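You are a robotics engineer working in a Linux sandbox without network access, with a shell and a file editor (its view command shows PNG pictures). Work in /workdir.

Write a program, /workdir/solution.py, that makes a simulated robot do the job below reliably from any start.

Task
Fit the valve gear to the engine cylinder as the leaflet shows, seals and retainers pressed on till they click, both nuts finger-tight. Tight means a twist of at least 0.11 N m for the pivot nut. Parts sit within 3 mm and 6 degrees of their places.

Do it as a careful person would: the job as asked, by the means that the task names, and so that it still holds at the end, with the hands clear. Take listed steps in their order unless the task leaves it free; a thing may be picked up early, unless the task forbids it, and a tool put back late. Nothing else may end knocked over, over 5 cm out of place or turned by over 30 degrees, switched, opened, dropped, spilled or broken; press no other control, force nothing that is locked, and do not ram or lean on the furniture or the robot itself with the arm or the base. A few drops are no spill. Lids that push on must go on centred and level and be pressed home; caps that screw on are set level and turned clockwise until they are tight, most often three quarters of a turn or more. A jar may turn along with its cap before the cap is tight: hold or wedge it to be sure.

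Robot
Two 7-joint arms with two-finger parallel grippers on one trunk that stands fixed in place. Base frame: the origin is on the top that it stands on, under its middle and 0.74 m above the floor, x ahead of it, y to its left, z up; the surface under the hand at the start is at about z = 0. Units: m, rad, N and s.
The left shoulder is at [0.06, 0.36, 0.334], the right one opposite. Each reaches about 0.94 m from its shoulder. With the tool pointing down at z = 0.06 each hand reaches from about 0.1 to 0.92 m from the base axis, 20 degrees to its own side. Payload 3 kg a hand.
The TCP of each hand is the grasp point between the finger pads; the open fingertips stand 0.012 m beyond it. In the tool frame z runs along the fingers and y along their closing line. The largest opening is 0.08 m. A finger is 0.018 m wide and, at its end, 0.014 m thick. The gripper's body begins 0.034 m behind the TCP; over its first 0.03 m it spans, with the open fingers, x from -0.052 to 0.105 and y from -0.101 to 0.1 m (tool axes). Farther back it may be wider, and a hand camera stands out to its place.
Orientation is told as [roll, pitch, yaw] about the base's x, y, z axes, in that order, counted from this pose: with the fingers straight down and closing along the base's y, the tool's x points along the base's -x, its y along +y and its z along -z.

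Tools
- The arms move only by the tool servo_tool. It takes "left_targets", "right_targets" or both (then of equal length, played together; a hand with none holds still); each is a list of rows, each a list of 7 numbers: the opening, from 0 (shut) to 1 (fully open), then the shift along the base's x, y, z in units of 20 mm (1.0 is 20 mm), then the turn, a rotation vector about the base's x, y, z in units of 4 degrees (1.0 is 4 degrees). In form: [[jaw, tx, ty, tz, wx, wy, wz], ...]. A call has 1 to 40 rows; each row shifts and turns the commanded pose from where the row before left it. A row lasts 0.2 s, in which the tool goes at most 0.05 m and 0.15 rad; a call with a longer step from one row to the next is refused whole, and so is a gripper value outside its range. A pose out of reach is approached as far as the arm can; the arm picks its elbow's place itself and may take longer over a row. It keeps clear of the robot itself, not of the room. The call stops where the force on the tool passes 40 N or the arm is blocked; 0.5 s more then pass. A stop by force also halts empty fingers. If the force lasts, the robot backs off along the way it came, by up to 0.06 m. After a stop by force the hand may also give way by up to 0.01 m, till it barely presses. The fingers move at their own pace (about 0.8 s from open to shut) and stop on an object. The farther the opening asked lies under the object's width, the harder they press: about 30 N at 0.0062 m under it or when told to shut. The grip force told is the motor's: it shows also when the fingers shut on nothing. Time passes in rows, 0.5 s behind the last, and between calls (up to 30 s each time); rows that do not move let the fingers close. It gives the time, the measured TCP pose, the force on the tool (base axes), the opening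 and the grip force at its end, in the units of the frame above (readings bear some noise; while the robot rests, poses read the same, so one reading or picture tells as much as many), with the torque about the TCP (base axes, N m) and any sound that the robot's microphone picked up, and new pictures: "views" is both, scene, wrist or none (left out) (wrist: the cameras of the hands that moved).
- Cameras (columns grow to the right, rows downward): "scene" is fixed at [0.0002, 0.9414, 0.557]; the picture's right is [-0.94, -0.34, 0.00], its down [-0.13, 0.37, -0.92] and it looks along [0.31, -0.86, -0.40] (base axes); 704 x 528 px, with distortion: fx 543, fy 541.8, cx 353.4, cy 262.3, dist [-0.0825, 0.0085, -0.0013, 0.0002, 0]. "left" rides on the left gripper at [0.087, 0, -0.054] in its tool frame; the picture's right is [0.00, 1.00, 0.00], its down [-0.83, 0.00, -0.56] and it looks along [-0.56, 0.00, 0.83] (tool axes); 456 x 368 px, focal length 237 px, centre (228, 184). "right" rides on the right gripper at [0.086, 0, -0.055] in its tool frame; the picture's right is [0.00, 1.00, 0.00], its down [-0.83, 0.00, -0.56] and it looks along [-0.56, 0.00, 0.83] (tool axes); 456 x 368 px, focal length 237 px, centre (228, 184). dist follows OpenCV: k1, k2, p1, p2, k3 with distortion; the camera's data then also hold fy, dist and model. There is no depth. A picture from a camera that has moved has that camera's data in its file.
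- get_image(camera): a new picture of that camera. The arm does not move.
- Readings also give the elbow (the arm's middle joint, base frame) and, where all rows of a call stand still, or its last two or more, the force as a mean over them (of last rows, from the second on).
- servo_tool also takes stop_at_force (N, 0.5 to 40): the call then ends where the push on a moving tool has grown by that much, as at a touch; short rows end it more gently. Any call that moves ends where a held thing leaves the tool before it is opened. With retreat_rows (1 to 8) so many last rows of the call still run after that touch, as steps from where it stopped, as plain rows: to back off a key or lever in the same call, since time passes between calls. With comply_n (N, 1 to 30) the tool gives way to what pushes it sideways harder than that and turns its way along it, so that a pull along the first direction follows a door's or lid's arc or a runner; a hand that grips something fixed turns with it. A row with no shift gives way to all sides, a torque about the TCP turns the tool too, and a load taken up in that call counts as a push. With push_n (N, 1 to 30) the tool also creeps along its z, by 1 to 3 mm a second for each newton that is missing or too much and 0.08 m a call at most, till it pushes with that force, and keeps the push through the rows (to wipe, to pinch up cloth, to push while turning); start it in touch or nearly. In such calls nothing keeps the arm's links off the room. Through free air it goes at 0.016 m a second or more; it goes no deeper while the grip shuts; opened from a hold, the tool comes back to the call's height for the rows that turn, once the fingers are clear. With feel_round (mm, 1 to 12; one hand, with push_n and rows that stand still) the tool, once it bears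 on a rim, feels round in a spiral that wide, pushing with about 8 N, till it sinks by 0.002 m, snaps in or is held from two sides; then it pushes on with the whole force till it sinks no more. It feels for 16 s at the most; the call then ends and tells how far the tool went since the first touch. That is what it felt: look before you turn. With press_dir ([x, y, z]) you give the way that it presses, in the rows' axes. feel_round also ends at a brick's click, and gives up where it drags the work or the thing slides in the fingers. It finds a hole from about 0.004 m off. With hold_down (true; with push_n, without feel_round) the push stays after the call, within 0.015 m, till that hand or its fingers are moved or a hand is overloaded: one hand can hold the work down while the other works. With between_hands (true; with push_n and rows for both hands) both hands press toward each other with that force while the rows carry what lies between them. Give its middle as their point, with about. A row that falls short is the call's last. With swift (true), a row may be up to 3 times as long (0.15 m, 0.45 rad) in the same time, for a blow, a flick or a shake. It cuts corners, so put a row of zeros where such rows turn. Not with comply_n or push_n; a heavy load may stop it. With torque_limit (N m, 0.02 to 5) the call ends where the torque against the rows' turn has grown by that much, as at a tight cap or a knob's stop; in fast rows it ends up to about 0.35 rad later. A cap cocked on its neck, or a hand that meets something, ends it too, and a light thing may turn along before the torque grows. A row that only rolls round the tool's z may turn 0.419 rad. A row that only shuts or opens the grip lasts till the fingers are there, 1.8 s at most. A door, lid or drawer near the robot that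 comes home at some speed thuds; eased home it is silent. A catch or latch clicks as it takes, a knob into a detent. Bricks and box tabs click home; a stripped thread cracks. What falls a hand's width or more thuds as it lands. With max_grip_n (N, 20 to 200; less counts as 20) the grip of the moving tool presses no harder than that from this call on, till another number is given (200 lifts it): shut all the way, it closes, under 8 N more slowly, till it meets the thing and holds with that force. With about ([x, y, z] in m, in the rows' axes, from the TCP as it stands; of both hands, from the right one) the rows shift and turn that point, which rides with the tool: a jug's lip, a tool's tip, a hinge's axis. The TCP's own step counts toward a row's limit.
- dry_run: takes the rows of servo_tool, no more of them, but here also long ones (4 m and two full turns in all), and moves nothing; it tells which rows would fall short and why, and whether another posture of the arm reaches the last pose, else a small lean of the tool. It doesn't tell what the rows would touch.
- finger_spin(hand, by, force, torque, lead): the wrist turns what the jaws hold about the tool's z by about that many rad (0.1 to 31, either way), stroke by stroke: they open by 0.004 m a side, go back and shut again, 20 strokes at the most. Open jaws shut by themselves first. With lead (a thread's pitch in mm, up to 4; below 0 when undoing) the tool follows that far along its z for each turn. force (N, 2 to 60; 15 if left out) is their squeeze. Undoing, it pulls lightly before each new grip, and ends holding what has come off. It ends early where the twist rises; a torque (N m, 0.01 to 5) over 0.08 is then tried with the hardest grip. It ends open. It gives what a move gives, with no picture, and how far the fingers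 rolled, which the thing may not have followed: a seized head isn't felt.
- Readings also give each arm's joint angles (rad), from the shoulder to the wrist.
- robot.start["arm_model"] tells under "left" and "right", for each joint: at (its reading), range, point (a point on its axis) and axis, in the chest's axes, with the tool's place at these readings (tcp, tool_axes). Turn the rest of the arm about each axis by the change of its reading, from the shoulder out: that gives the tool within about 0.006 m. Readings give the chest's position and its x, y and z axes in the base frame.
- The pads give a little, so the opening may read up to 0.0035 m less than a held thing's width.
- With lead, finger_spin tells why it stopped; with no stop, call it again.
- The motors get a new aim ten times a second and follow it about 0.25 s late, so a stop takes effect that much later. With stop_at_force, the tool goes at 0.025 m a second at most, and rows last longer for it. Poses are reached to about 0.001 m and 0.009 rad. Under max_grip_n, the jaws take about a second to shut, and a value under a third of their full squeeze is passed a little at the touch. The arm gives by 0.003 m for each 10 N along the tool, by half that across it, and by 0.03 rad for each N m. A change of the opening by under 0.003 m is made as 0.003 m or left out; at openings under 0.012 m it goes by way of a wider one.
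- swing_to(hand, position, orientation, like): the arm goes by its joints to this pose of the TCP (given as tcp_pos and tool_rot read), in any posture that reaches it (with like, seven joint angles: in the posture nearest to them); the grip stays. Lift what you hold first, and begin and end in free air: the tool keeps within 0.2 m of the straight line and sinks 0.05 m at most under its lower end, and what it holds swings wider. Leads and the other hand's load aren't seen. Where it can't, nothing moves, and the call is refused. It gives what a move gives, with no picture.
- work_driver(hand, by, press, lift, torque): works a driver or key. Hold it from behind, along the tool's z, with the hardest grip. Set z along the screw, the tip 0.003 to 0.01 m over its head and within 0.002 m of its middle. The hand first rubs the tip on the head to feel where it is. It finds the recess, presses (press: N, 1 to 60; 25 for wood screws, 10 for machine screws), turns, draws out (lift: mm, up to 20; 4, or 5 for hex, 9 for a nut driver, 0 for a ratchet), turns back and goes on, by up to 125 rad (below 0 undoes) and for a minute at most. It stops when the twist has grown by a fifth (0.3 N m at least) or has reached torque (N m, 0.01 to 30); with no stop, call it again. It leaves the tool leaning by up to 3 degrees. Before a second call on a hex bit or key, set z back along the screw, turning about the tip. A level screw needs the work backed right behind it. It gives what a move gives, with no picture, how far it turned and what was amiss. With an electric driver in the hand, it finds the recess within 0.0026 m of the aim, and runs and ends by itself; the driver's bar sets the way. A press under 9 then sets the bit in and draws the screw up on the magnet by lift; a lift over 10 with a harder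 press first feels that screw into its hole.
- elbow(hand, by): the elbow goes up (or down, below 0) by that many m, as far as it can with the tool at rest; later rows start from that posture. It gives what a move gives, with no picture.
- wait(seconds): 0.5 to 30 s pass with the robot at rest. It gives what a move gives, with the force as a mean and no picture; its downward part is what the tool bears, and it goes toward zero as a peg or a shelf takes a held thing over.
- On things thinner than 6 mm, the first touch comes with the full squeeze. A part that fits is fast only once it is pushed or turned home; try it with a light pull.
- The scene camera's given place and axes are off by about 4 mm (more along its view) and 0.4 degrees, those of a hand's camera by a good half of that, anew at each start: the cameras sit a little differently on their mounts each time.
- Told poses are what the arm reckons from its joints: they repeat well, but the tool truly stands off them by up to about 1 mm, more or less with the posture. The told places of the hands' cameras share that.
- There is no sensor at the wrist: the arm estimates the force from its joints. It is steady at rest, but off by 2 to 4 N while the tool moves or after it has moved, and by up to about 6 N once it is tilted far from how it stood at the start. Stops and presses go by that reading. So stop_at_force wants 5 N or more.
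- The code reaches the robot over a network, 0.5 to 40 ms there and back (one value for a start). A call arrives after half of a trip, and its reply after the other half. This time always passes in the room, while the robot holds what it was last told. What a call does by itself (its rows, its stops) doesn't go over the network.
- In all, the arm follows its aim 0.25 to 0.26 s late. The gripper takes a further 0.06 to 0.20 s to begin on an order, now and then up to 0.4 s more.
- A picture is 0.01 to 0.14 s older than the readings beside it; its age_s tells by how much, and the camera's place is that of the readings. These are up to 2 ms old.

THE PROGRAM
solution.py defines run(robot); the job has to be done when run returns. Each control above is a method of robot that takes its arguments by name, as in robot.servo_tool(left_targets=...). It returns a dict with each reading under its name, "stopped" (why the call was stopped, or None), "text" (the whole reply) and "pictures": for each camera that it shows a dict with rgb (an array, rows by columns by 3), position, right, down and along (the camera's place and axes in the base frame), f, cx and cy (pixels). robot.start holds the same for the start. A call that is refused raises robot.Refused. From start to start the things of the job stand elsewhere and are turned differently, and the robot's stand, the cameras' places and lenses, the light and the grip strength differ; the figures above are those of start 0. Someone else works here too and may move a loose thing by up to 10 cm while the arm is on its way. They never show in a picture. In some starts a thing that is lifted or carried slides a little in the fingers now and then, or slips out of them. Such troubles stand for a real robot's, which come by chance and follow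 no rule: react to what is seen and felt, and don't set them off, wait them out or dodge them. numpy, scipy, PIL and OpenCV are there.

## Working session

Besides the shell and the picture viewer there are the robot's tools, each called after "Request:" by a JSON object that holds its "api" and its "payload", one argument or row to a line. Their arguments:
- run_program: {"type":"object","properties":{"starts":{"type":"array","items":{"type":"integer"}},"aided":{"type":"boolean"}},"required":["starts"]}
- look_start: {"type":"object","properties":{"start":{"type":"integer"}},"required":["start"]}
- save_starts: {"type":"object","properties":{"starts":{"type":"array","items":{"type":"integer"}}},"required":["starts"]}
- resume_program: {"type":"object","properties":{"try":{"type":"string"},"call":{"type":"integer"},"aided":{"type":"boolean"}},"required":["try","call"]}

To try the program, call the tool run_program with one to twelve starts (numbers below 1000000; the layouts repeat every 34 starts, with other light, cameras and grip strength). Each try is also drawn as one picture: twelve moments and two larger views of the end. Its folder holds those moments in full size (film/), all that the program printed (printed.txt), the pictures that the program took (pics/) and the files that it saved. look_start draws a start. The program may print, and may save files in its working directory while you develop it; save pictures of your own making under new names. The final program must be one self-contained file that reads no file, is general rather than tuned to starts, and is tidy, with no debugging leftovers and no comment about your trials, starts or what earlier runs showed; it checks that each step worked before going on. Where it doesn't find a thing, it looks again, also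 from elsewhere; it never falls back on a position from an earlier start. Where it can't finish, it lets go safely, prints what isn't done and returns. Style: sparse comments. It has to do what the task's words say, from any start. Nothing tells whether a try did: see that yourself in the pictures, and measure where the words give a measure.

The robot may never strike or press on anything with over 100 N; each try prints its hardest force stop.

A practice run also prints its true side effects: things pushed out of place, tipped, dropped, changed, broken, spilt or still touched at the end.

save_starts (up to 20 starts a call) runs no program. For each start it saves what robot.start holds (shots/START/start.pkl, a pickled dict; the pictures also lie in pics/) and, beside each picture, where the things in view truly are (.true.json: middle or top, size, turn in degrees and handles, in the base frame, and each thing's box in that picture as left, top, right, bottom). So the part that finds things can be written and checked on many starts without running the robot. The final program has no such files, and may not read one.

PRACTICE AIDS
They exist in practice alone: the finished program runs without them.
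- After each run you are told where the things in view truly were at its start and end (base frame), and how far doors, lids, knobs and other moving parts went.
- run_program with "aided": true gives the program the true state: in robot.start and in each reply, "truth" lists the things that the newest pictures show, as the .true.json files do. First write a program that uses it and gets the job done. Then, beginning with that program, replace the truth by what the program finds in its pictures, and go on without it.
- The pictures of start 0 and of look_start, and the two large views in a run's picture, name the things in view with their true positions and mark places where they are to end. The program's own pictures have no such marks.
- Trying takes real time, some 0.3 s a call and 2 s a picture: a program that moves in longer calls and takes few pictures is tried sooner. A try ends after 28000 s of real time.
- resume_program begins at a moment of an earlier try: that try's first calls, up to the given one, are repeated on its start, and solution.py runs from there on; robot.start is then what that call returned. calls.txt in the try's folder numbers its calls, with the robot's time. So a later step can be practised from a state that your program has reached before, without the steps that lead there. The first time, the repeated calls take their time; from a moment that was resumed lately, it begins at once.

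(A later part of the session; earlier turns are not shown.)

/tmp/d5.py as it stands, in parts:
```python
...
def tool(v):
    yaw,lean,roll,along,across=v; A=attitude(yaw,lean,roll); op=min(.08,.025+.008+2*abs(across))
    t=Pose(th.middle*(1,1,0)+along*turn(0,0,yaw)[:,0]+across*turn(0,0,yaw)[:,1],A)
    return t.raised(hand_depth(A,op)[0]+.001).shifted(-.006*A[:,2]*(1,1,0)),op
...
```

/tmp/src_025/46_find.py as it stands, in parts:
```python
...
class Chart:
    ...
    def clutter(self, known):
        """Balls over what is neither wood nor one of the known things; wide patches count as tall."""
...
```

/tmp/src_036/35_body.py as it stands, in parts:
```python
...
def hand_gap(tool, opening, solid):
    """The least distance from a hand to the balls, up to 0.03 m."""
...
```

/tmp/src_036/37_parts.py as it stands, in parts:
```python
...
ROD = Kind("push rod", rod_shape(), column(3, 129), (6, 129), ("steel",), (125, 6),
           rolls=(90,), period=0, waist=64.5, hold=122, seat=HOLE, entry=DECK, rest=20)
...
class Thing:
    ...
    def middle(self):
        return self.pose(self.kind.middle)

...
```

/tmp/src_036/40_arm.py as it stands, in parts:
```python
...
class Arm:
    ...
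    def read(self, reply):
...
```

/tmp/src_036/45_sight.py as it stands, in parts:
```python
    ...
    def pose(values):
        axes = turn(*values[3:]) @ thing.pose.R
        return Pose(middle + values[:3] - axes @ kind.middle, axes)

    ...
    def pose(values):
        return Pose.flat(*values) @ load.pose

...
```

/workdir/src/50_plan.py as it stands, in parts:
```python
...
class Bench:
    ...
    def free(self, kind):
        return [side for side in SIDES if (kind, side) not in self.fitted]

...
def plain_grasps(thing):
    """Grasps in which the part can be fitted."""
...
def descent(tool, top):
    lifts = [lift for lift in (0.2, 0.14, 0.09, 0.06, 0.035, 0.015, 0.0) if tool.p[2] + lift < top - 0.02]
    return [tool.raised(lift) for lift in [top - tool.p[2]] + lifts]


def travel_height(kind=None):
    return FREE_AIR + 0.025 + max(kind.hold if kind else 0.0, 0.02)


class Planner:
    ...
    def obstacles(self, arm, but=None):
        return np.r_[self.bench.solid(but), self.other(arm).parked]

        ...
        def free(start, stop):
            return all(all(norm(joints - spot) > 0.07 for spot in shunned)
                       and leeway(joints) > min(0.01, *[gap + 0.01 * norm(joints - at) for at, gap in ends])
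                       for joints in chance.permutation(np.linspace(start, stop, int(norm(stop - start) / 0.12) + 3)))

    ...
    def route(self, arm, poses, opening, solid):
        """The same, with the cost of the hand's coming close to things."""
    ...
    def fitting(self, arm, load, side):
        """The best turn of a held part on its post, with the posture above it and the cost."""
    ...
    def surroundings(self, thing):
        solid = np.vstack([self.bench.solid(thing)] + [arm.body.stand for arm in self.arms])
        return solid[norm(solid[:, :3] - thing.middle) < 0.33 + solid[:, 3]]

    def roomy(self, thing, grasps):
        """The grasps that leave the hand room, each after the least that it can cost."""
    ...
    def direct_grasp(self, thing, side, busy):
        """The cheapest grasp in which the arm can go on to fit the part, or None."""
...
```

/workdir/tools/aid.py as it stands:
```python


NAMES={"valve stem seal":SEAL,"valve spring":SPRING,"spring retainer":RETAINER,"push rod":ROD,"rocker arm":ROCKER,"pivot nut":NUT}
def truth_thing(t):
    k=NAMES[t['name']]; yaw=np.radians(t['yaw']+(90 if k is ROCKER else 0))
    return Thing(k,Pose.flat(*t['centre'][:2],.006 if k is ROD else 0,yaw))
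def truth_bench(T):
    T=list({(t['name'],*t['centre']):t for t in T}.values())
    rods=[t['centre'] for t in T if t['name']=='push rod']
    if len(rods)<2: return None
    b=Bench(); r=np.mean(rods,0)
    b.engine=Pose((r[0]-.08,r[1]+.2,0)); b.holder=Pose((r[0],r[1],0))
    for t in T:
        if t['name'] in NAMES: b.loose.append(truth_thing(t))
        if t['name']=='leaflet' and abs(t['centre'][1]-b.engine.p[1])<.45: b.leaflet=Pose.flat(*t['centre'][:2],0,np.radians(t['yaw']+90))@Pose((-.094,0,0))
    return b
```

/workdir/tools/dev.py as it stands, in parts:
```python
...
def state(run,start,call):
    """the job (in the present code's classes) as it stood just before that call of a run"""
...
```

```bash
cd /workdir; sed -n 285,354p src/50_plan.py; cat src/55_scout.py
```

```text
            best = room(traits)
            for spread in np.linspace(0.3, 0.05, 80):
                trial = np.clip(traits + spread * chance.normal(size=5) * (0.1, 0.3, 1, 1, 1), -1, 1)
                best, traits = max((best, traits), (room(trial), trial), key=operator.itemgetter(0))
            yield odd_grasp(thing, traits)

    def cheapest(self, thing, grasps):
        options = self.roomy(thing, grasps)
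        options = options[:30] + options[30::max(1, len(options) // 80)]
        solids = {arm: self.obstacles(arm, thing) for arm in self.arms}
        best, least, barred = None, np.inf, []
        for (bound, grasp), arm in itertools.product(options, self.arms):
            path = descent(grasp.tool, travel_height(thing.kind))
            if bound + 0.5 < least and self.route(arm, path[-2:], grasp.opening, solids[arm])[0] is not None:
                joints, cost = self.route(arm, path, grasp.opening, solids[arm])
                if joints is None and len(barred) < 20:
                    barred.append(grasp)
                    path = self.bent(arm, path, grasp.opening, solids[arm])
                    joints, cost = self.route(arm, path, grasp.opening, solids[arm])
                    cost += 0.5
                if grasp.cost + cost < least:
                    best, least = grasp, grasp.cost + cost
                    best.arm, best.joints, best.path = arm, joints, path
        return best

    def bent(self, arm, path, opening, solid):
        """The straight descent, bent higher up so that the arm gets through, if that can be done."""
        body, chance, near_hand = arm.body, np.random.default_rng(0), np.r_[solid, arm.body.stand]
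        beam = [(0.0, path[-2:], joints) for joints, _ in body.routes(path[-2:], solid)]
        for rise in np.diff([pose.p[2] for pose in path[-2::-1]]):
            options = []
            for (cost, poses, joints), wander in itertools.product(beam, chance.normal(size=(14, 5))):
                pose = Pose(poses[0].p + rise * np.r_[0.8 * wander[:2], 1], turn(*2 * rise * wander[2:]) @ poses[0].R)
                joints = body.solve(pose, joints)
                if joints is not None and body.slack(joints).min() > 0.05 and body.links_gap(joints, solid) > 0.005:
                    gap = min(hand_gap(step, opening, near_hand) for step in between(poses[0], pose, 0.02))
                    if gap > LEAST_GAP:
                        cost += crowding(gap) / 4 + 3 * max(0.3 - body.slack(joints).min(), 0) + 0.1 * norm(wander)
                        options.append((cost, [pose] + poses, joints))
            beam = sorted(options, key=operator.itemgetter(0))[:4]
        return beam[0][1] if beam else path

    def staging(self, arm, side):
        """Where to set the held part down for a better grasp: the path, its posture and the part there."""
        load, kind, solid = arm.load, arm.load.kind, self.obstacles(arm)
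        things = np.r_[solid[solid[:, 3] < 0.12], arm.body.stand]
        low = things[things[:, 2] - things[:, 3] < 0.04]
        tall = things[(things[:, 2] + things[:, 3] > 0.045) & (things[:, 2] < 0.2)]
        spots = self.bench.engine(block(range(-200, 141, 20), range(-280, 301, 20), (0,)))
        room = np.minimum(*[np.min(cdist(spots[:, :2], some[:, :2]) - some[:, 3], 1) / wanted
                            for some, wanted in ((low, 0.04 + kind.patch[0] * MM / 2), (tall, 0.13))])
        reach = np.min([norm((spots - each.body.shoulder)[:, :2]) for each in self.arms], 0)
        merit = np.minimum(room, 1.1) - 0.3 * norm(spots - arm.pose.p) - 5 * np.maximum(0.33 - reach, 0)
        lean, options = setting_lean(load)[0], []
        for share, spot in itertools.product((1, 0.75, 0.4), spots[np.argsort(-merit)[:60:3]]):
            outward = spot - arm.body.shoulder
            for yaw in np.arctan2(outward[1], outward[0]) + np.array([0, 0.8, -0.8, 1.57, -1.57, 2.4, -2.4, np.pi]):
                axes = attitude(yaw, share * lean)
                tool = kind.standing(spot, axes @ load.pose.R) @ load.pose.inverse()
                fingers, rest = hand_depth(axes, arm.opening + 0.012)
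                tool = tool.raised(max(0.0, spot[2] + max(fingers, rest + 0.003) - tool.p[2]))
                path = descent(tool, travel_height(kind))
                joints, cost = self.route(arm, path, arm.opening + 0.012, solid)
                if cost > 0.8 or gap_between(moved(load.solid, tool), low) < 0.015:
                    continue
                thing = Thing(kind, kind.fallen(spot, tool.R @ load.pose.R))
                options.append((path, joints, thing))
                if len(options) > 20 or not (thing.upright or kind is ROD) or self.direct_grasp(thing, side, arm):
                    return options[0 if len(options) > 20 else -1]
        return options[0] if options else None


ALL_ROUND = np.array([0, 0.6, -0.6, 1.3, -1.3, 2.2, -2.2, 3.1])
SURVEY = [(-0.13, 0.25), (0.13, 0.25), (0.13, 0), (-0.13, 0), (-0.13, -0.25), (0.13, -0.25)]
OUTSKIRTS = [(0.3, -0.3), (0.05, -0.5), (-0.22, -0.4), (-0.24, -0.05), (0, -0.12), (0, 0.13), (-0.2, 0.3), (0.15, 0.36)]
ALL_OVER = [(0, 0.5, 0), (-1, 0.1, 0), (0, 0.1, 0.3), (1, 0.1, 0), (0, 0, 0), (2, 0.1, 0), (-2, 0.1, 0),
            (0.5, 0.4, -0.2)]
BETWEEN_POSTS = [(0, 0, 0), (-1.2, 0, 0), (1.2, 0, 0), (np.pi, 0, 0), (0, 0.4, 0)]
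PLAIN = 0.5


class Scout:
    """Moves the arms through free air and keeps the knowledge of the bench up to date."""

    def __init__(self, robot):
        self.arms = [Arm(robot, "left"), Arm(robot, "right")]
        self.bench = Bench()
        self.planner = Planner(self.bench, self.arms)
        self.busy = self.arms[1]
        self.views = [View(robot.start["pictures"][arm.name], arm) for arm in self.arms]
        self.doubted, self.sought = [], []

    def travel(self, arm, joints, path=()):
        """Swings the arm to the head of the path, once the other one is out of the way."""
        arm.withdraw()
        if arm is not self.busy:
            self.travel(self.busy, HOME)
            self.busy = arm
        self.planner.attempt, shunned = path and (arm, path[-1], joints), []
        for _ in range(4):
            stops = self.planner.way(arm, joints, shunned)
            for via in stops or ():
                if not arm.swing(via, *path[:via is joints]):
                    shunned.append((arm.joints + via) / 2)
                    break
            else:
                if stops and (not path[1:] or arm.reaches(path[1:])):
                    arm.shaft = path
                    return
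                break
        self.planner.note_failure()
        raise Trouble("the arm can't get there")

    def visit(self, target, ranges, yaws, leans, arms=None):
        """A list with a picture of the target from the first open viewpoint, if there is one."""
        for _ in range(3):
            found = self.planner.viewpoint(arms or sorted(self.arms, key=lambda arm: arm is not self.busy),
                                           target, ranges, yaws, leans)
            if not found:
                break
            arm, path, joints = found
            self.calibrate(arm)
            try:
                self.travel(arm, joints, path)
                if arm.jaw < WIDEST:
                    arm.grip(WIDEST)
                if path[1:]:
                    arm.creep(path[-1])
                return [arm.look()]
            except Trouble as trouble:
                say('  visit', trouble)
                self.planner.note_failure()
            finally:
                arm.withdraw()
        return []

    def fixed_pieces(self):
        return self.bench.fixtures() + [piece for arm in self.arms for piece in arm.body.stand_pieces]

    def masked(self, views, thing=None):
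        """Covers the fixed things in the pictures, but not where the part is in front of them."""
        pieces = self.fixed_pieces()
        for view in views:
            for piece in pieces:
                view.cover(piece)
            if thing:
                eye = view.camera.p
                sight_line = chain(thing.middle + 0.015 * unit(eye - thing.middle), eye, 0.006, 0.005)
                if gap_between(sight_line, np.vstack(pieces)) > 0:
                    view.uncover(thing.solid + (0, 0, 0, 0.004))
        return views

    def find_work(self):
        bench, first, views = self.bench, self.views, []
        for count, (x, y) in enumerate([(0.33, 0.35), (0.33, -0.05), (0.4, 0.15), (0.3, 0.5), (0.3, -0.25)]):
            views += self.visit(np.array([x, y, 0]), (0.5, 0.45), (0, 0.4, -0.4), (0.6, 0.4), self.arms[:1])
            if count and views:
                bench.engine = bench.engine or find_engine(views)
            if bench.engine:
                bench.leaflet = find_leaflet(views + first, bench.engine)
                bench.holder = find_holder(views, bench.engine)
            if bench.leaflet:
                break
        if not bench.engine:
            raise Trouble("the engine is not to be seen")
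        self.calibrate(self.arms[0])
        bench.engine = self.arms[0].engine
        self.survey(KINDS[0], views)

    def engine_views(self, arm, stances):
        """Close pictures of the engine, each with the hand at a yaw, a lean and a roll."""
        engine, solid = self.bench.engine, self.planner.obstacles(arm)
        for yaw, lean, roll in stances:
            for extra, back in itertools.product((0, 0.25, -0.25), (0, 0.03)):
                pose = engine @ Pose(turn(0, 0, yaw) @ (0.035 - back, 0, 0.225), attitude(yaw, lean + extra, roll))
                joints, cost = self.planner.route(arm, [pose], WIDEST, solid)
                if cost < 1.0:
                    with contextlib.suppress(Trouble):
                        self.travel(arm, joints, [pose])
                        if arm.jaw < WIDEST:
                            arm.grip(WIDEST)
                        yield arm.look()
                    break

    def calibrate(self, arm):
        """Learns, once, how the arm's camera sits."""
        engine, views = self.bench.engine, []
        if arm.engine or not engine:
            return
        for view in self.engine_views(arm, ALL_OVER):
            views.append(view)
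            if len(views) >= 5:
                fix, found, support = calibrate(engine, views, self.bench.fitted)
                say('calib', arm.name, fix.p * 1000, turn_of(fix.R) * 1000, (found.p - engine.p) * 1000, found.yaw * 1000, support)
                if support.mean() > 0.35:
                    arm.fix, arm.engine = fix, found
                    return
        arm.fix, arm.engine = calibrate(engine, views, self.bench.fitted)[:2] if len(views) > 2 else (Pose(), engine)
        say('calib poor', arm.name, len(views))

    def survey(self, wanted, views=()):
        """Finds the loose parts anew; looks farther afield where the wanted ones don't show plainly."""
        bench, views, turned = self.bench, list(views), (0, 0, 0.9, -0.9)[len(self.sought) % 4]
        self.sought.append(wanted)
        self.views, standing = [], None
        low, high = (0, bench.engine.p[1] - 0.65), bench.engine.p[:2] + (0.4, 0.42)
        for targets in (SURVEY, OUTSKIRTS):
            for x, y in targets:
                views += self.visit(bench.engine((x, y, 0)), (0.33, 0.4), ALL_ROUND + turned, (0.6, 0.35, 0.1, 0.8))
            for view in views:
                view.clear = view.beside_fingers.copy()
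            standing = standing or self.rods_in_holder(views)
            self.views = self.masked(views)
            chart = Chart(views, low, high)
            bench.loose = []
            for kind in ROCKER, SEAL, SPRING, NUT, RETAINER, ROD:
                if bench.free(kind):
                    found = self.candidates(kind, chart) + standing * (kind is ROD)
                    bench.loose += sorted(found, key=operator.attrgetter("merit"))[-len(bench.free(kind)):]
            for thing in bench.loose:
                thing.moved = thing.kind is wanted and len(self.sought) > 1
            bench.clutter = find_clutter(views, self.fixed_pieces() + [thing.solid for thing in bench.loose], low, high)
            say('survey', len(views), [(t.kind.name[:3], round(float(t.merit), 2), self.off(t)) for t in bench.loose], len(bench.clutter))
            if not self.short_of(wanted):
                break

    def short_of(self, kind):
        found = [thing for thing in self.bench.loose if thing.kind is kind and thing.merit > PLAIN]
        return len(found) < len(self.bench.free(kind))

    def rods_in_holder(self, views):
        bench, close = self.bench, []
        if bench.free(ROD):
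            bench.holder = find_holder(views, bench.engine) or bench.holder
            for yaw in (0.3, -0.4) if bench.holder else ():
                close += self.visit(bench.holder((0, 0, 0.07)), (0.28, 0.33), ALL_ROUND + yaw, (0, 0.25))
        if not close:
            return []
        guesses = [bench.holder.shifted(by) for by in block((-12, 0, 12), range(-18, 19, 9), (0,))]
        bench.holder = best_placed(HOLDER, views + close, guesses) or bench.holder
        fits = [sight_thing(Thing(ROD, bench.holder @ Pose(foot)), close, 0.002, 1e-6)
                for foot in block((0,), SOCKETS, (6,))]
        say('  holder', (bench.holder.p - bench.engine.p) * 1000, [support for rod, support in fits])
        return [Thing(ROD, rod.pose, 2 * support.mean() - self.doubt(rod)) for rod, support in fits]

    def next_door(self, thing):
        """Whether it lies where the parts of the next job begin."""
        return bool(self.bench.engine.inverse()(thing.middle)[1] < -0.4)

    def far_out(self, thing):
        return self.next_door(thing) or bool(self.bench.engine.inverse()(thing.middle)[0] > 0.34)

    def doubt(self, thing):
        """What speaks against a part's being there: a place far out, or one that was tried in vain."""
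        return 0.25 * self.far_out(thing) \
            + 0.15 * sum(kind is thing.kind and norm(place - thing.middle) < 0.015 for kind, place in self.doubted)

    def lost(self, thing, why):
        """Notes that the part's place was tried in vain."""
        self.doubted.append((thing.kind, thing.first_pose(thing.kind.middle)))
        return Lost(why)

    def nearest_views(self, thing):
        views = [view for view in self.views if view.shows(thing)]
        return sorted(views, key=lambda view: norm(view.camera.p - thing.middle))[:3]

    def candidates(self, kind, chart):
        """What may be parts of this kind, each rated by its colour and its edges."""
        found = [Thing(kind, kind.lying(place, yaw, kind.rolls[0]), merit / 2)
                 for merit, place, yaw in chart.spots(kind, self.bench.loose)]
        for thing in found:
            thing.merit -= self.doubt(thing)
        found.sort(key=operator.attrgetter("merit"))
        found = found[-6:] + [thing for thing in found[:-6] if self.far_out(thing)][-2:]
        for thing in found:
            views = self.nearest_views(thing)
            alike = [thing.pose, thing.pose @ (Pose.flat(0, 0, 0, kind.period / 2) if kind.period else kind.upturned)]
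            if kind is ROD and views:
                alike[1] = propped_rod(thing, views)
            thing.merit += max(sight_thing(Thing(kind, pose), views)[1].mean() for pose in alike) / 2 if views else 0.1
        return found

    def recentre(self, thing, views):
        """Puts the part on the likeliest patch near it; tells whether that lies well apart."""
        kind, middle = thing.kind, thing.middle
        others = [other for other in self.bench.loose if other is not thing]
        spots = Chart(views, middle[:2] - 0.1, middle[:2] + 0.1).spots(kind, others)
        if spots:
            _, place, yaw = max(spots, key=lambda spot: spot[0] - 2 * norm(spot[1] - middle))
            thing.pose = kind.lying(place, yaw, kind.rolls[0])
        return norm((thing.middle - middle)[:2]) > 0.04

    def identify(self, thing, follow=True):
        """Finds out just where and how the part lies, from closer by till that is plain."""
        kind, close, ranking = thing.kind, [], []
        if kind is ROD and thing.upright:
            return
        views, strict = self.nearest_views(thing), self.next_door(thing)
        for turned in (0, 1.7, -1.7, None):
            if len(views) > 1:
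                if close and self.recentre(thing, close) and follow:
                    thing.moved = True
                    return self.identify(thing, False)
                ranking, seen_in = ways_to_lie(thing, views), views
                say('  lies', len(close), [(rollof(t), round(float(m), 2)) for m, t in ranking], self.off(ranking[0][1]))
                plain = ranking[0][0] > max([1.1] + [merit + 0.17 for merit, _ in ranking[1:]])
                if plain and (close or not (thing.moved or strict)):
                    break
            if turned is not None:
                yaws = ALL_ROUND + turned + (close[0].tool.yaw - np.pi if close else 0)
                close += self.masked(self.visit(thing.middle, (0.16, 0.2, 0.25, 0.3), yaws, (-0.1, 0.1, 0.4)), thing)
                views = close if len(close) > 1 else []
        say('  support', kind.name, len(close), ranking and round(ranking[0][0], 2), ranking and sight_thing(ranking[0][1], seen_in)[1].mean())
        if not ranking or ranking[0][0] < 0.7 + 0.45 * strict \
                or sight_thing(ranking[0][1], seen_in)[1].mean() < 0.36 + 0.16 * strict:
            raise self.lost(thing, f"no {kind.name} lies where one seemed to")
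        thing.pose, thing.moved = ranking[0][1].pose, False
        if thing.upright:
            thing.pose = Pose.flat(*thing.pose.p, thing.pose.yaw)

    def post_views(self, arm):
        return list(itertools.islice(self.engine_views(arm, BETWEEN_POSTS), 3))

    def on_post(self, kind, side, views):
        """The part that the pictures show on the post, or None."""
        fits, engine = [], views[0].arm.engine
        if kind is ROD:
            rod = Thing(ROD, engine @ ROD.place(side))
            support = fit_edges(ROD_END, views, lambda values, view: view.camera.inverse() @ rod.pose.shifted(values),
                                np.zeros(3), (5e-4, 5e-4, 0.001), search=True)[1]
            say('  rod end', side, support)
            return rod if np.sort(support)[-2:].mean() > 0.45 else None
        for height in np.arange(kind.rest, kind.entry, 0.005):
            for yaw in (0, 0.35, -0.35) if kind.period else (0,):
                guess = Thing(kind, engine @ kind.place(side, height) @ Pose.flat(0, 0, 0, yaw))
                thing, support = sight_thing(guess, views, 0.0007, 0.1, 0.01, 0.002)
                fits.append((np.sort(support + [overlap(thing, view, 0) for view in views])[-2:].mean(), thing))
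        merit, thing = max(fits, key=operator.itemgetter(0))
        say('  on post', len(views), kind.name, side, round(merit, 2), (engine @ kind.place(side)).inverse()(thing.pose.p) * 1000, round(np.degrees(wrap(thing.pose.yaw - engine.yaw)), 1), self.off(thing))
        return thing if merit > 0.65 else None

    def seated(self, arm, kind, side):
        """Whether the part is seen in its place: from where the hand is, or else from round about."""
        def shown(views):
            thing = views and self.on_post(kind, side, views)
            return bool(thing) and thing.pose.p[2] - arm.engine.p[2] < kind.rest + 0.003

        if shown([arm.look()]):
            return True
        arm.withdraw()
        return shown(self.post_views(arm))
```

```bash
cd /workdir; cat tools/dev.py; cat /tmp/t18.py; sed -n 405,420p runs/037_start239/calls.txt | cut -c1-260
```

```text
import glob,pickle,json,os,sys
import numpy as np
src=''.join(open(f).read() for f in sorted(glob.glob('/workdir/src/*.py')))
exec(compile(src,'src','exec'),globals())
np.set_printoptions(precision=2,suppress=True,linewidth=170)
class FakeArm:
    def __init__(s,start,h):
        s.name=h; s.opening=.08; s.fix=Pose()
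        tool=Pose(start[h+'_tcp_pos'],Rotation.from_euler('xyz',start[h+'_tool_rot']).as_matrix()@FINGERS_DOWN)
        s.mount=tool.inverse()@camera_pose(start['pictures'][h])
def load(d):
    """views of an old-style log: returns arms, views by hand, truth"""
    n=int(d.rstrip('/').split('start')[-1]); st=pickle.load(open(f'/workdir/shots/{n}/start.pkl','rb'))
    arms={h:FakeArm(st,h) for h in('left','right')}; V={'left':[],'right':[]}; T={}
    for name,k,o in pickle.load(open(d+'/log.pkl','rb')):
        for h in arms:
            if h+'_grip_width' in o: arms[h].opening=o[h+'_grip_width']
        for h,p in o.get('pictures',{}).items():
            if h in V: V[h].append(View(p,arms[h])); V[h][-1].truth=o.get('truth')
        for t in o.get('truth',[]): T[(t['name'],*t['centre'])]=t
    return arms,V,list(T.values())
def engine_truth(T):
    r=np.mean([t['centre'] for t in T if t['name']=='push rod'],0); return np.array([r[0]-.08,r[1]+.2,0])
def draw(view,items,centre=None,half=90,sc=4,gam=1):
    """items: (shape, pose in camera)"""
    c=view.pixels(items[0][1](centre if centre is not None else [0,0,0])).astype(int)
    x0,y0=np.clip(c-half,0,view.size-2*half)
    im=(255*(view.smooth[y0:y0+2*half,x0:x0+2*half,::-1]/255)**gam).astype(np.uint8)
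    im=cv2.resize(im,None,fx=sc,fy=sc,interpolation=cv2.INTER_CUBIC)
    for sh,pl in items:
        rows=sh.edges(pl.inverse().p); px=view.pixels(pl(rows[:,:3])); ok=view.sees(px)
        for p,o in zip((px-[x0,y0]+.5)*sc-.5,ok): cv2.circle(im,tuple(np.int32(p*8)),8,(0,255,0) if o else (255,0,255),-1,cv2.LINE_AA,3)
    return im
def sheet(ims,cols,fn='/workdir/v/a.png'):
    ims=list(ims)
    while len(ims)%cols: ims.append(np.zeros_like(ims[0]))
    cv2.imwrite(fn,np.vstack([np.hstack(ims[i:i+cols]) for i in range(0,len(ims),cols)]))
DATA=sorted(glob.glob('/workdir/runs/008_*')+glob.glob('/workdir/runs/009_*'))
exec(open('/workdir/tools/aid.py').read())
class FakeRobot:
    def __init__(s,n): s.start=pickle.load(open(f'/workdir/shots/{n}/start.pkl','rb')) if isinstance(n,int) else n
def shot_truth(n): return [t for f in glob.glob(f'/workdir/shots/{n}/**/*.true.json',recursive=True) for t in (lambda j:j if isinstance(j,list) else j.get('things',j))(json.load(open(f)))]
def replay(d):
    """views of a Recorder log, with the arms' states"""
    st,log=read_rec(d); rb=FakeRobot(st); arms={h:Arm(rb,h) for h in('left','right')}; V=[]; T=st.get('truth')
    for i,(n,k,o) in enumerate(log):
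        for h,a in arms.items():
            if h+'_tcp_pos' in o: a.read(o)
        for h,p in o.get('pictures',{}).items():
            if h in arms:
                v=View(p,arms[h]); v.truth=o.get('truth'); v.state={h:(a.pose,a.joints) for h,a in arms.items()}; v.i=i; V.append(v)
    return arms,V,log
def survey_set(d):
    """(views that look at the bench from afar, truth list, engine place) for either log format"""
    if os.path.exists(d+'/log.pkl'):
        arms,V,T=load(d); return V['left']+V['right'],T,engine_truth(T)
    arms,V,log=replay(d); T=list({(t['name'],*t['centre']):t for v in V if v.i<53 for t in v.truth}.values())
    return [v for v in V if v.i<53],T,engine_truth(list({round(t['centre'][1],2):t for t in T if t['name']=='push rod'}.values()))
SETS=DATA+sorted(glob.glob('/workdir/runs/020_*'))
def start_views(d):
    st=read_rec(d)[0] if os.path.exists(d+'/rec.pkl') else FakeRobot(int(d.split('start')[-1])).start
    return [View(st['pictures'][h],FakeArm(st,h)) for h in('left','right')]
def bench_of(T,E):
    b=Bench(); b.engine=Pose(E); b.holder=Pose(E+(.08,-.2,0))
    lf=[t for t in T if t['name']=='leaflet' and abs(t['centre'][1]-E[1])<.45][0]; b.leaflet=Pose.flat(*lf['centre'][:2],0,np.radians(lf['yaw']+90))@Pose((-.094,0,0))
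    return b
def calibrated(d):
    V,T,E=survey_set(d); b=bench_of(T,E); bodies=[Arm(FakeRobot(0),h).body for h in('left','right')]
    for h in('left','right'):
        C=[v for v in V if v.arm.name==h and v.camera.p[2]<.315 and norm((v.tool.p-E)[:2])<.08]
        if len(C)>2: C[0].arm.fix=calibrate(Pose(E),C)[0]
    for v in V:
        v.paints
        for p in b.fixtures()+[x.stand for x in bodies]: v.cover(p)
    return V,T,b
def rollof(t): return int(round(np.degrees(np.arctan2(t.pose.R[2,1],t.pose.R[2,2]))))

def read_rec(d):
    f=open(d+'/rec.pkl','rb'); a=pickle.load(f)
    if isinstance(a,tuple): return a
    log=[]
    while True:
        try: log.append(pickle.load(f))
        except Exception: return a,log
def say(*a): print(*a)
Scout.off=lambda s,t:''
def state(run,start,call):
    """the job (in the present code's classes) as it stood just before that call of a run"""
    import subprocess
    d=f'/workdir/runs/{run:03d}_start{start}'; fn=f'/tmp/state_{run}_{start}_{call}.pkl'
    if not os.path.exists(fn): subprocess.run(['python3','/workdir/tools/state.py',d,str(call),fn],check=True)
    S=pickle.load(open(fn,'rb')); st,log=read_rec(d); job=Job(FakeRobot(st)); K={k.name:k for k in KINDS}; P=lambda p:p and Pose(*p)
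    b=job.bench; b.engine,b.holder,b.leaflet=map(P,S['fix']); b.clutter=S['clutter']; b.fitted=[(K[k],s) for k,s in S['fitted']]
    b.loose=[Thing(K[k],P(p)) for k,p in S['loose']]
    for a,(fix,eng,ld,jaw) in zip(job.arms,S['arms']):
        a.read(st if not call else [o for n,k,o in log[:call] if a.name+'_tcp_pos' in o][-1]); a.aim=a.pose; a.fix=P(fix); a.engine=P(eng); a.jaw=jaw; a.load=ld and Thing(K[ld[0]],P(ld[1]))
    job.busy=job.arms[S['busy']]; job.log=log
    return job
def view_at(job,i):
    n,k,o=job.log[i]; a=[a for a in job.arms if a.name in o['pictures']][0]; a.opening=[o[a.name+'_grip_width'] for n,k,o in job.log[:i+1] if a.name+'_grip_width' in o][-1]
    return View(o['pictures'][a.name],a)
class _A: pass
def load_set(fn):
    S=pickle.load(open(fn,'rb')); arms={}
    for h in S['fix']:
        a=arms[h]=_A(); a.name=h; a.opening=.08; a.fix=Pose(*S['fix'][h]); a.mount=Pose(*S['mount'][h])
    job=Job(FakeRobot(0)); job.bench=job.planner.bench=bench_of([S['leaflet']],S['E'])
    return job,[View(p,arms[h]) for h,p in S['views']],S['T']
import re
def logged(d):
    """views of a run with the calibrations as logged; arms get .engine"""
    arms,V,log=replay(d); txt=open(d+'/log.txt').read(); num=lambda s:np.array(s.split(),float)
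    rods=list({round(t['centre'][1],2):t for v in V[:14] for t in v.truth if t['name']=='push rod'}.values()); E=engine_truth(rods)
    for h,a in arms.items():
        m=re.findall(r'calib %s \[(.*?)\] \[(.*?)\]'%h,txt)
        if not m: a.engine=Pose(E); continue
        a.fix=Pose(num(m[-1][0])/1000,turn(*num(m[-1][1])/1000))
        C=[v for v in V if v.arm is a and abs(v.tool.p[2]-.225)<.004 and norm((v.tool.p-E)[:2])<.045][:5]
        val,s=fit_edges(ENGINE,C,lambda x,v:v.camera.inverse()@Pose.flat(*x),np.r_[E,0],[.003,.003,.003,.02],(5,3,2,1.5,1.5))
        a.engine=Pose.flat(*val)
    return arms,V,log,E
exec(open('/workdir/tools/dev.py').read())
import time
for s,call in ((225,840),(230,900),(221,700)):
    job=state(36,s,call); E=job.bench.engine.p
    th=[t for t in job.bench.loose if t.kind is ROD][0]
    if s==221: th.pose=ROD.lying(np.array([.678,-.193,0]),th.pose.yaw if norm(th.middle-(.678,-.193,0))<.03 else 0,np.pi/2)
    print(s,(th.middle-E).round(3),th.pose.R[:,2],'leaflet',(job.bench.leaflet.p-E).round(3),[t.kind.name[:3] for t in job.bench.loose if gap_between(t.solid,th.solid)<.04])
    t=time.time(); g=job.planner.any_grasp(th)
    print('  ',round(time.time()-t),'s',g and (g.arm.name,(g.tool.p-E).round(3),'lean %.2f'%np.arcsin(g.tool.R[2,0]),'open',g.opening,'cost %.2f'%g.cost,'middle in hand',g.load.middle.round(3)))
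405 768.8 s dry_run
406 770.0 s servo_tool
407 771.1 s servo_tool
408 772.0 s servo_tool
409 774.6 s servo_tool
410 774.6 s get_image
411 776.5 s servo_tool
412 778.0 s servo_tool
413 778.0 s get_image
414 779.9 s servo_tool
415 781.4 s servo_tool
416 781.4 s get_image
417 782.3 s servo_tool
418 783.0 s servo_tool
419 787.0 s servo_tool
420 789.1 s swing_to
```

```bash
cd /workdir; cat tools/body.py; cat tools/drop2.py; cat src/40_arm.py
```

```text
def rollof(t): return int(round(np.degrees(np.arctan2(t.pose.R[2,1],t.pose.R[2,2]))))
def _off(job,th):
    T=[t for t in (job.arms[0].robot.truth or []) if NAMES.get(t['name']) is th.kind]
    if not T: return ''
    t=min(T,key=lambda t:norm(t['centre']-th.middle)); return 'T%s/%d'%(np.round((th.middle-t['centre'])*1000).astype(int).tolist(),t['tilt'])
Scout.off=_off
_run=run
def run(robot):
    robot=Recorder(robot)
    try: _run(robot)
    except Exception:
        import traceback; say(traceback.format_exc()); print('CRASH')
    finally: robot.save()


def drops(share):
    done=set(); come=Job.come_above; pick=Job.pick
    def new_pick(job,thing,grasp):
        pick(job,thing,grasp); arm=grasp.arm; key=(thing.kind,len(job.bench.fitted))
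        rng=np.random.default_rng(int(1e4*abs(arm.robot.start['right_tcp_pos'][0]))+len(done))
        if key in done: return
        done.add(key)
        if rng.random()>share: return
        way=(job.bench.engine.p-arm.aim.p)*(1,1,0); goal=arm.aim.shifted(way*max(0,1-.085/norm(way))*rng.uniform(0,1))
        if arm.reaches(between(arm.aim,goal)) and hand_gap(goal,.08,job.bench.solid())>.01: arm.move(goal)
        arm.shaft=[]; arm.let_go(.012); arm.play([arm.aim]*5)
        say('DROPPED',thing.kind.name,arm.pose.p)
        raise Slip('dropped on purpose')
    Job.pick=new_pick
    return run


# Folded out to the arm's own side, with the shoulder's bulge turned away from the work.
HOME = np.array([0.8, -0.45, -1.6, 1.95, -0.45, 1.2, -0.8])


class Arm:
    """One arm; fix corrects its camera's mount, and engine is where this arm finds the engine."""

    def __init__(self, robot, name):
        self.robot, self.name, self.jaw = robot, name, WIDEST
        self.fix, self.engine, self.load, self.heard, self.shaft = Pose(), None, None, "", []
        self.read(robot.start)
        self.aim = self.pose
        self.mount = self.pose.inverse() @ camera_pose(robot.start["pictures"][name])
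        self.body = Body(robot.start, name, self.pose)
        self.parked = self.body.solid(HOME)

    def read(self, reply):
        roll, pitch, yaw = reply[self.name + "_tool_rot"]
        self.pose = Pose(reply[self.name + "_tcp_pos"], attitude(yaw, pitch, roll))
        self.opening = reply[self.name + "_grip_width"]
        self.joints = np.array(reply[self.name + "_joint angles"])
        self.stopped = reply.get("stopped") or ""
        self.heard += str(reply.get("heard", ""))
        return reply

    def check_load(self):
        if self.load and ("left the tool" in self.stopped or self.opening < 0.002):
            self.load = None
            raise Slip("a part slipped out of the fingers")

    def rows(self, poses):
        return [[self.jaw / WIDEST, *((after.p - before.p) / 0.02).tolist(),
                 *(turn_of(after.R @ before.R.T) / np.radians(4)).tolist()]
                for before, after in zip([self.aim, *poses], poses)]

    def reaches(self, poses):
        return "short" not in self.robot.dry_run(**{self.name + "_targets": self.rows(poses)})["text"]

    def play(self, poses, **options):
        """Takes one row to each of the poses; tells whether the arm went through them all."""
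        for first in range(0, len(poses), 40):
            batch = poses[first:first + 40]
            reply = self.read(self.robot.servo_tool(**{self.name + "_targets": self.rows(batch)}, **options))
            cut_short = self.stopped or "out of reach" in reply["text"]
            if "row's line" in self.stopped:
                way = unit(batch[-1].p - self.aim.p)
                self.aim = self.aim.shifted(way * (way @ (self.pose.p - self.aim.p)))
            else:
                self.aim = self.pose if cut_short or "push_n" in options else batch[-1]
            self.check_load()
            if cut_short:
                return False
        return True

    def move(self, *targets, step=0.04, **options):
        poses = [self.aim]
        for target in targets:
            poses += between(poses[-1], target, step)
        return self.play(poses[1:], **options)

    def go(self, *targets, **options):
        """A move that must not meet anything."""
        if not self.move(*targets, **options) or norm(self.pose.p - self.aim.p) > 0.005:
            raise Trouble("the hand did not get through")

    def creep(self, *targets):
        """The same among the things on the bench, ready to stop at a touch."""
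        self.go(*targets, step=0.02, stop_at_force=14)

    def sink(self, depth, force, step=0.001):
        """Goes straight down; tells whether that force stopped it on the way."""
        return not self.move(self.aim.raised(-depth), step=step, stop_at_force=force)

    def feel_round(self, radius):
        """Only with the hand about upright: in a leaning one the part would swivel."""
        if self.aim.R[2, 2] < -0.85:
            self.play([self.aim] * 2, push_n=10, feel_round=radius, press_dir=[0, 0, -1])

    def swing(self, joints, pose=None):
        """Goes by the joints to the posture; tells whether it got there."""
        pose = pose or self.body.forward(joints)[0]
        angles = Rotation.from_matrix(pose.R @ FINGERS_DOWN).as_euler("xyz")
        try:
            self.read(self.robot.swing_to(hand=self.name, position=pose.p.tolist(),
                                          orientation=angles.tolist(), like=joints.tolist()))
        except self.robot.Refused:
            say('  refused', self.name, self.joints, joints)
            return False
        self.aim = self.pose if self.stopped or norm(self.pose.p - pose.p) > 0.005 else pose
        self.shaft = []
        self.check_load()
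        return not self.stopped

    def withdraw(self):
        """Goes back up the way by which the hand came down."""
        if not self.load and self.jaw == 0:
            self.let_go(0.008)
        if self.shaft[1:]:
            steps = [step for ends in zip(self.shaft[::-1], self.shaft[-2::-1]) for step in between(*ends, 0.003)]
            here = min(steps, key=lambda step: abs(step.p[2] - self.aim.p[2]))
            above = [Pose(pose.p + (self.aim.p - here.p) * (1, 1, 0), pose.R @ here.R.T @ self.aim.R)
                     for pose in self.shaft[::-1] if pose.p[2] > self.aim.p[2] + 0.005]
            if above:
                self.move(self.aim.raised(0.005), *above, step=0.025)

    def spin(self, **options):
        reply = self.read(self.robot.finger_spin(hand=self.name, **options))
        self.aim, self.jaw = self.pose, self.opening
        return abs(reply["fingers rolled"])

    def settle(self, pose):
        """Comes down on the pose, anew till the arm sticks close enough to it."""
        aim = pose
        self.move(aim, step=0.005)
        for _ in range(5):
            miss = (pose.p - self.pose.p) * (1, 1, 0)
            if norm(miss) < 0.00035:
                break
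            aim = aim.shifted(0.5 * miss)
            self.move(aim.raised(0.004), aim, step=0.002)

    def grip(self, width):
        self.jaw = float(np.clip(width, 0, WIDEST))
        self.play([self.aim])

    def let_go(self, room):
        self.load = None
        self.grip(self.opening + room)

    def look(self):
        return View(self.robot.get_image(camera=self.name)["pictures"][self.name], self)
```

```bash
cd /workdir; cat > /tmp/t20.py <<'E'
exec(open('/workdir/tools/dev.py').read())
import time
job=state(37,239,400); E=job.bench.engine.p
th=[t for t in job.bench.loose if t.kind is ROD][0]
print(th.middle, th.pose.R[:,2], job.bench.fitted, job.bench.free(ROD), E)
P=job.planner
opts=P.roomy(th,plain_grasps(th))
for b,g in opts:
    for arm in job.arms:
        path=descent(g.tool,travel_height(ROD))
        print(arm.name,round(b,2),g.tool.p,round(g.tool.yaw,2),'fit',P.fitting(arm,g.load,job.bench.free(ROD)[0])[2],'route',P.route(arm,path,g.opening,P.obstacles(arm,th))[1])
g=P.direct_grasp(th,job.bench.free(ROD)[0],job.busy); print(g)
for i in range(412,420):
    n,k,o=job.log[i]; print(i,n,{a:b for a,b in k.items() if 'targets' not in a},o.get('left_tcp_pos'),o.get('left_force'),o.get('left_grip_width'),[ (t['centre']) for t in o.get('truth',[]) or [] if t['name']=='push rod'])
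E
OMP_NUM_THREADS=1 python3 /tmp/t20.py
```

```text
MEM 321 CPU 63
[0.4  0.38 0.  ] [1. 0. 0.] [(<__main__.Kind object at 0x7f841654b230>, -21)] [21] [ 0.34  0.08 -0.  ]
None
412 get_image {'camera': 'left'} None None None [[0.401, 0.38, 0.003], [0.316, 0.059, 0.085]]
413 servo_tool {'stop_at_force': 10} [0.4022, 0.3816, 0.0202] [-1.6, 1.6, 1.1] 0.0186 [[0.401, 0.38, 0.003], [0.316, 0.059, 0.085]]
414 servo_tool {'stop_at_force': 10} [0.4019, 0.3811, 0.0129] [-1.6, 1.1, 3.2] 0.0186 [[0.401, 0.38, 0.003], [0.316, 0.059, 0.085]]
415 get_image {'camera': 'left'} None None None [[0.401, 0.38, 0.003], [0.316, 0.059, 0.085]]
416 servo_tool {} [0.4017, 0.3815, 0.013] [-1.7, 0.4, 1.1] 0.0164 [[0.401, 0.381, 0.003], [0.316, 0.059, 0.085]]
417 servo_tool {} [0.4017, 0.3816, 0.0129] [-1.7, 0.7, 1.0] 0.0192 [[0.401, 0.381, 0.003], [0.316, 0.059, 0.085]]
418 servo_tool {} [0.4017, 0.3807, 0.3273] [-1.3, 1.6, -1.3] 0.0192 [[0.401, 0.381, 0.003], [0.316, 0.059, 0.085]]
419 swing_to {'hand': 'left', 'position': [0.2509678841270907, 0.3303814541847521, 0.23622623032040482], 'orientation': [0.0, 0.6000000000000001, 0.0], 'like': [0.08692094625166884, -0.5994809926087369, 0.012096536877239451, 2.870996157931146, 0.059926911821000475, 1.4681589868005502, 0.06911149126236137]} [0.2515, 0.3299, 0.2363] [1.2, 0.3, 1.3] 0.0192 [[0.401, 0.381, 0.003], [0.316, 0.059, 0.085]]
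```

```bash
cd /workdir; cat > /tmp/t20.py <<'E'
exec(open('/workdir/tools/dev.py').read())
import time
job=state(37,239,400); E=job.bench.engine.p
th=[t for t in job.bench.loose if t.kind is ROD][0]
P=job.planner
solid=P.surroundings(th)
print([(t.kind.name,t.middle.round(3)) for t in job.bench.loose], len(job.bench.clutter))
for g in plain_grasps(th):
    gaps=np.array([hand_gap(g.tool,g.opening,s[None]) for s in solid])
    k=gaps.argmin()
    print(g.tool.p.round(3),round(g.tool.yaw,2),round(gaps[k],4),solid[k].round(3))
print(job.bench.clutter.round(3)[:60])
E
OMP_NUM_THREADS=1 python3 /tmp/t20.py; cat src/35_body.py | sed -n 1,80p
```

```text
[('rocker arm', array([0.17, 0.06, 0.01])), ('rocker arm', array([ 0.48, -0.05,  0.01])), ('seal', array([0.26, 0.27, 0.01])), ('seal', array([0.26, 0.18, 0.01])), ('spring', array([0.42, 0.22, 0.02])), ('spring', array([0.13, 0.23, 0.02])), ('nut', array([ 0.32, -0.14,  0.01])), ('nut', array([ 0.39, -0.25,  0.01])), ('retainer', array([0.24, 0.33, 0.01])), ('retainer', array([0.2 , 0.15, 0.01])), ('push rod', array([0.4 , 0.38, 0.  ]))] 300
[0.34 0.38 0.02] 0.0 -0.0317 [0.14 0.37 0.13 0.02]
[0.34 0.38 0.01] 0.0 -0.0103 [0.14 0.37 0.13 0.02]
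[0.46 0.38 0.02] -3.14 -0.0473 [0.58 0.38 0.11 0.  ]
[0.46 0.38 0.01] -3.14 -0.0446 [0.61 0.37 0.16 0.  ]
[[ 0.24 -0.37  0.    0.  ]
 [ 0.24 -0.36  0.    0.  ]
 [ 0.24 -0.36  0.02  0.  ]
 [ 0.24 -0.35  0.    0.  ]
 [ 0.24 -0.35  0.02  0.  ]
 [ 0.24 -0.35  0.03  0.  ]
 [ 0.24 -0.35  0.05  0.  ]
 [ 0.24 -0.34  0.    0.  ]
 [ 0.24 -0.34  0.02  0.  ]
 [ 0.24 -0.34  0.03  0.  ]
 [ 0.24 -0.34  0.05  0.  ]
 [ 0.24 -0.34  0.06  0.  ]
 [ 0.25 -0.46  0.    0.  ]
 [ 0.25 -0.46  0.02  0.  ]
 [ 0.25 -0.46  0.03  0.  ]
 [ 0.25 -0.46  0.05  0.  ]
 [ 0.25 -0.46  0.06  0.  ]
 [ 0.25 -0.46  0.07  0.  ]
 [ 0.25 -0.46  0.09  0.  ]
 [ 0.25 -0.46  0.1   0.  ]
 [ 0.25 -0.46  0.12  0.  ]
 [ 0.25 -0.46  0.13  0.  ]
 [ 0.25 -0.46  0.14  0.  ]
 [ 0.25 -0.46  0.16  0.  ]
 [ 0.25 -0.43  0.    0.  ]
 [ 0.25 -0.42  0.    0.  ]
 [ 0.25 -0.42  0.02  0.  ]
 [ 0.25 -0.41  0.    0.  ]
 [ 0.25 -0.41  0.02  0.  ]
 [ 0.25 -0.41  0.03  0.  ]
 [ 0.25 -0.38  0.    0.  ]
 [ 0.25 -0.37  0.    0.  ]
 [ 0.25 -0.37  0.02  0.  ]
 [ 0.25 -0.36  0.    0.  ]
 [ 0.25 -0.36  0.03  0.  ]
 [ 0.25 -0.35  0.    0.  ]
 [ 0.25 -0.35  0.05  0.  ]
 [ 0.25 -0.34  0.    0.  ]
 [ 0.25 -0.34  0.06  0.  ]
 [ 0.25 -0.34  0.07  0.  ]
 [ 0.25 -0.33  0.    0.  ]
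 [ 0.25 -0.33  0.02  0.  ]
 [ 0.25 -0.33  0.03  0.  ]
 [ 0.25 -0.33  0.05  0.  ]
 [ 0.25 -0.33  0.06  0.  ]
 [ 0.25 -0.33  0.07  0.  ]
 [ 0.25 -0.33  0.09  0.  ]
 [ 0.26 -0.38  0.    0.  ]
 [ 0.26 -0.37  0.    0.  ]
 [ 0.26 -0.37  0.02  0.  ]
 [ 0.26 -0.36  0.    0.  ]
 [ 0.26 -0.36  0.03  0.  ]
 [ 0.26 -0.36  0.05  0.  ]
 [ 0.26 -0.35  0.    0.  ]
 [ 0.26 -0.35  0.06  0.  ]
 [ 0.26 -0.34  0.    0.  ]
 [ 0.26 -0.34  0.07  0.  ]
 [ 0.26 -0.33  0.    0.  ]
 [ 0.26 -0.33  0.02  0.  ]
 [ 0.26 -0.33  0.03  0.  ]]


def balls(points, radius):
    points = np.reshape(points, (-1, 3))
    return np.c_[points, np.broadcast_to(radius, len(points))]


def chain(start, end, radius, pitch):
    return balls(np.linspace(start, end, int(norm(np.subtract(end, start)) / pitch) + 2), radius)


def crate(low, high, pitch=8):
    """Balls over the sides and the top of a box that is given in mm."""
    low, high = np.array(low) * MM, np.array(high) * MM
    ticks = [np.linspace(a, b, int((b - a) / MM / pitch) + 2) for a, b in zip(low, high)]
    points = np.stack(np.meshgrid(*ticks), -1).reshape(-1, 3)
    return balls(points[np.any(points == high, 1) | np.any(points[:, :2] == low[:2], 1)], MM)


def moved(solid, pose):
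    return np.c_[pose(solid[:, :3]), solid[:, 3]]


def gap_between(some, others):
    return np.min(cdist(some[:, :3], others[:, :3]) - some[:, 3:] - others[:, 3], initial=1.0)


# Rounded boxes in the tool's frame (mm): the core's low corner, its high corner and the rounding.
FINGER_BOXES = np.array([(-8, 1, -6, 8, 13, 11, 1), (-8, 9, -14, 8, 19, -6, 2),
                         (-9, 12, -24, 9, 25, -16, 2), (-9, 6, -40, 9, 25, -27, 2)]) * MM
HAND_BOXES = np.array([(-14, -98, -107, 14, 98, -38, 5), (-17, -92, -107, 17, 92, -75, 5),
                       (-20, -50, -107, 20, 50, -66, 6), (-51, -17, -80, 0, 17, -46, 1),
                       (94, 0, -66, 94, 0, -66, 18.5), (55, 0, -82, 78, 0, -76, 7),
                       (25, 0, -93, 55, 0, -86, 7), (0, 0, -260, 0, 0, -125, 44),
                       (-16, -82, -146, 16, 82, -130, 12)]) * MM


@functools.lru_cache(64)
def hand_boxes(opening):
    finger = FINGER_BOXES + np.array([0, 1, 0, 0, 1, 0, 0]) * opening / 2
    boxes = np.r_[finger, finger * (1, -1, 1, 1, -1, 1, 1), HAND_BOXES]
    return (boxes[:, :3] + boxes[:, 3:6]) / 2, np.abs(boxes[:, 3:6] - boxes[:, :3]) / 2, boxes[:, 6]


def hand_gap(tool, opening, solid):
    """The least distance from a hand to the balls, up to 0.03 m."""
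    local = (solid[:, :3] - tool.p) @ tool.R
    near = np.all(np.abs(local - (0.03, 0, -0.145)) < (0.115, 0.135, 0.19) + solid[:, 3:], 1)
    middles, halves, rounding = hand_boxes(opening)
    beyond = np.maximum(np.abs(local[near, None] - middles) - halves, 0)
    gaps = np.sqrt(np.einsum("ijk,ijk->ij", beyond, beyond)) - rounding - solid[near, 3:]
    return gaps.min(initial=0.03)


def hand_depth(axes, opening):
    """How far the fingers, and how far the rest of the hand, reach down below the TCP."""
    middles, halves, rounding = hand_boxes(opening)
    depths = halves @ np.abs(axes[2]) - middles @ axes[2] + rounding
    return depths[:8].max(), depths[8:].max()


ELBOW_UP = 0, -0.2, 0, 2.2, 0, 1.2, 0
ELBOW_ASIDE = 0.5, 0.4, -0.6, 2.0, -0.3, 1.0, 0
ELBOW_OUT = 1.1, -1.1, -1.45, 2.85, -1.3, 1.1, 0


class Body:
    """The kinematics of one arm."""

    def __init__(self, start, name, tool):
        model = start["arm_model"][name]
        chest = Pose(start["chest position"], np.transpose(start["chest axes"]))
        self.at, self.tool = np.array(model["at"]), tool
        self.low, self.high = np.transpose(model["range"])
        self.points, self.axes = chest(model["point"]), np.array(model["axis"]) @ chest.R.T
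        self.crosses = np.array([np.cross(np.eye(3), axis) for axis in unit(self.axes)])
        self.shoulder = self.points[1]
        foot = self.shoulder * (1, 1, 0)
        self.stand_pieces = [chain(foot + 0.1 * UP, foot + 0.26 * UP, 0.06, 0.015),
                             np.vstack([chain(foot + (0, y, z), foot + (-0.08, y, z), radius, 0.02)
```

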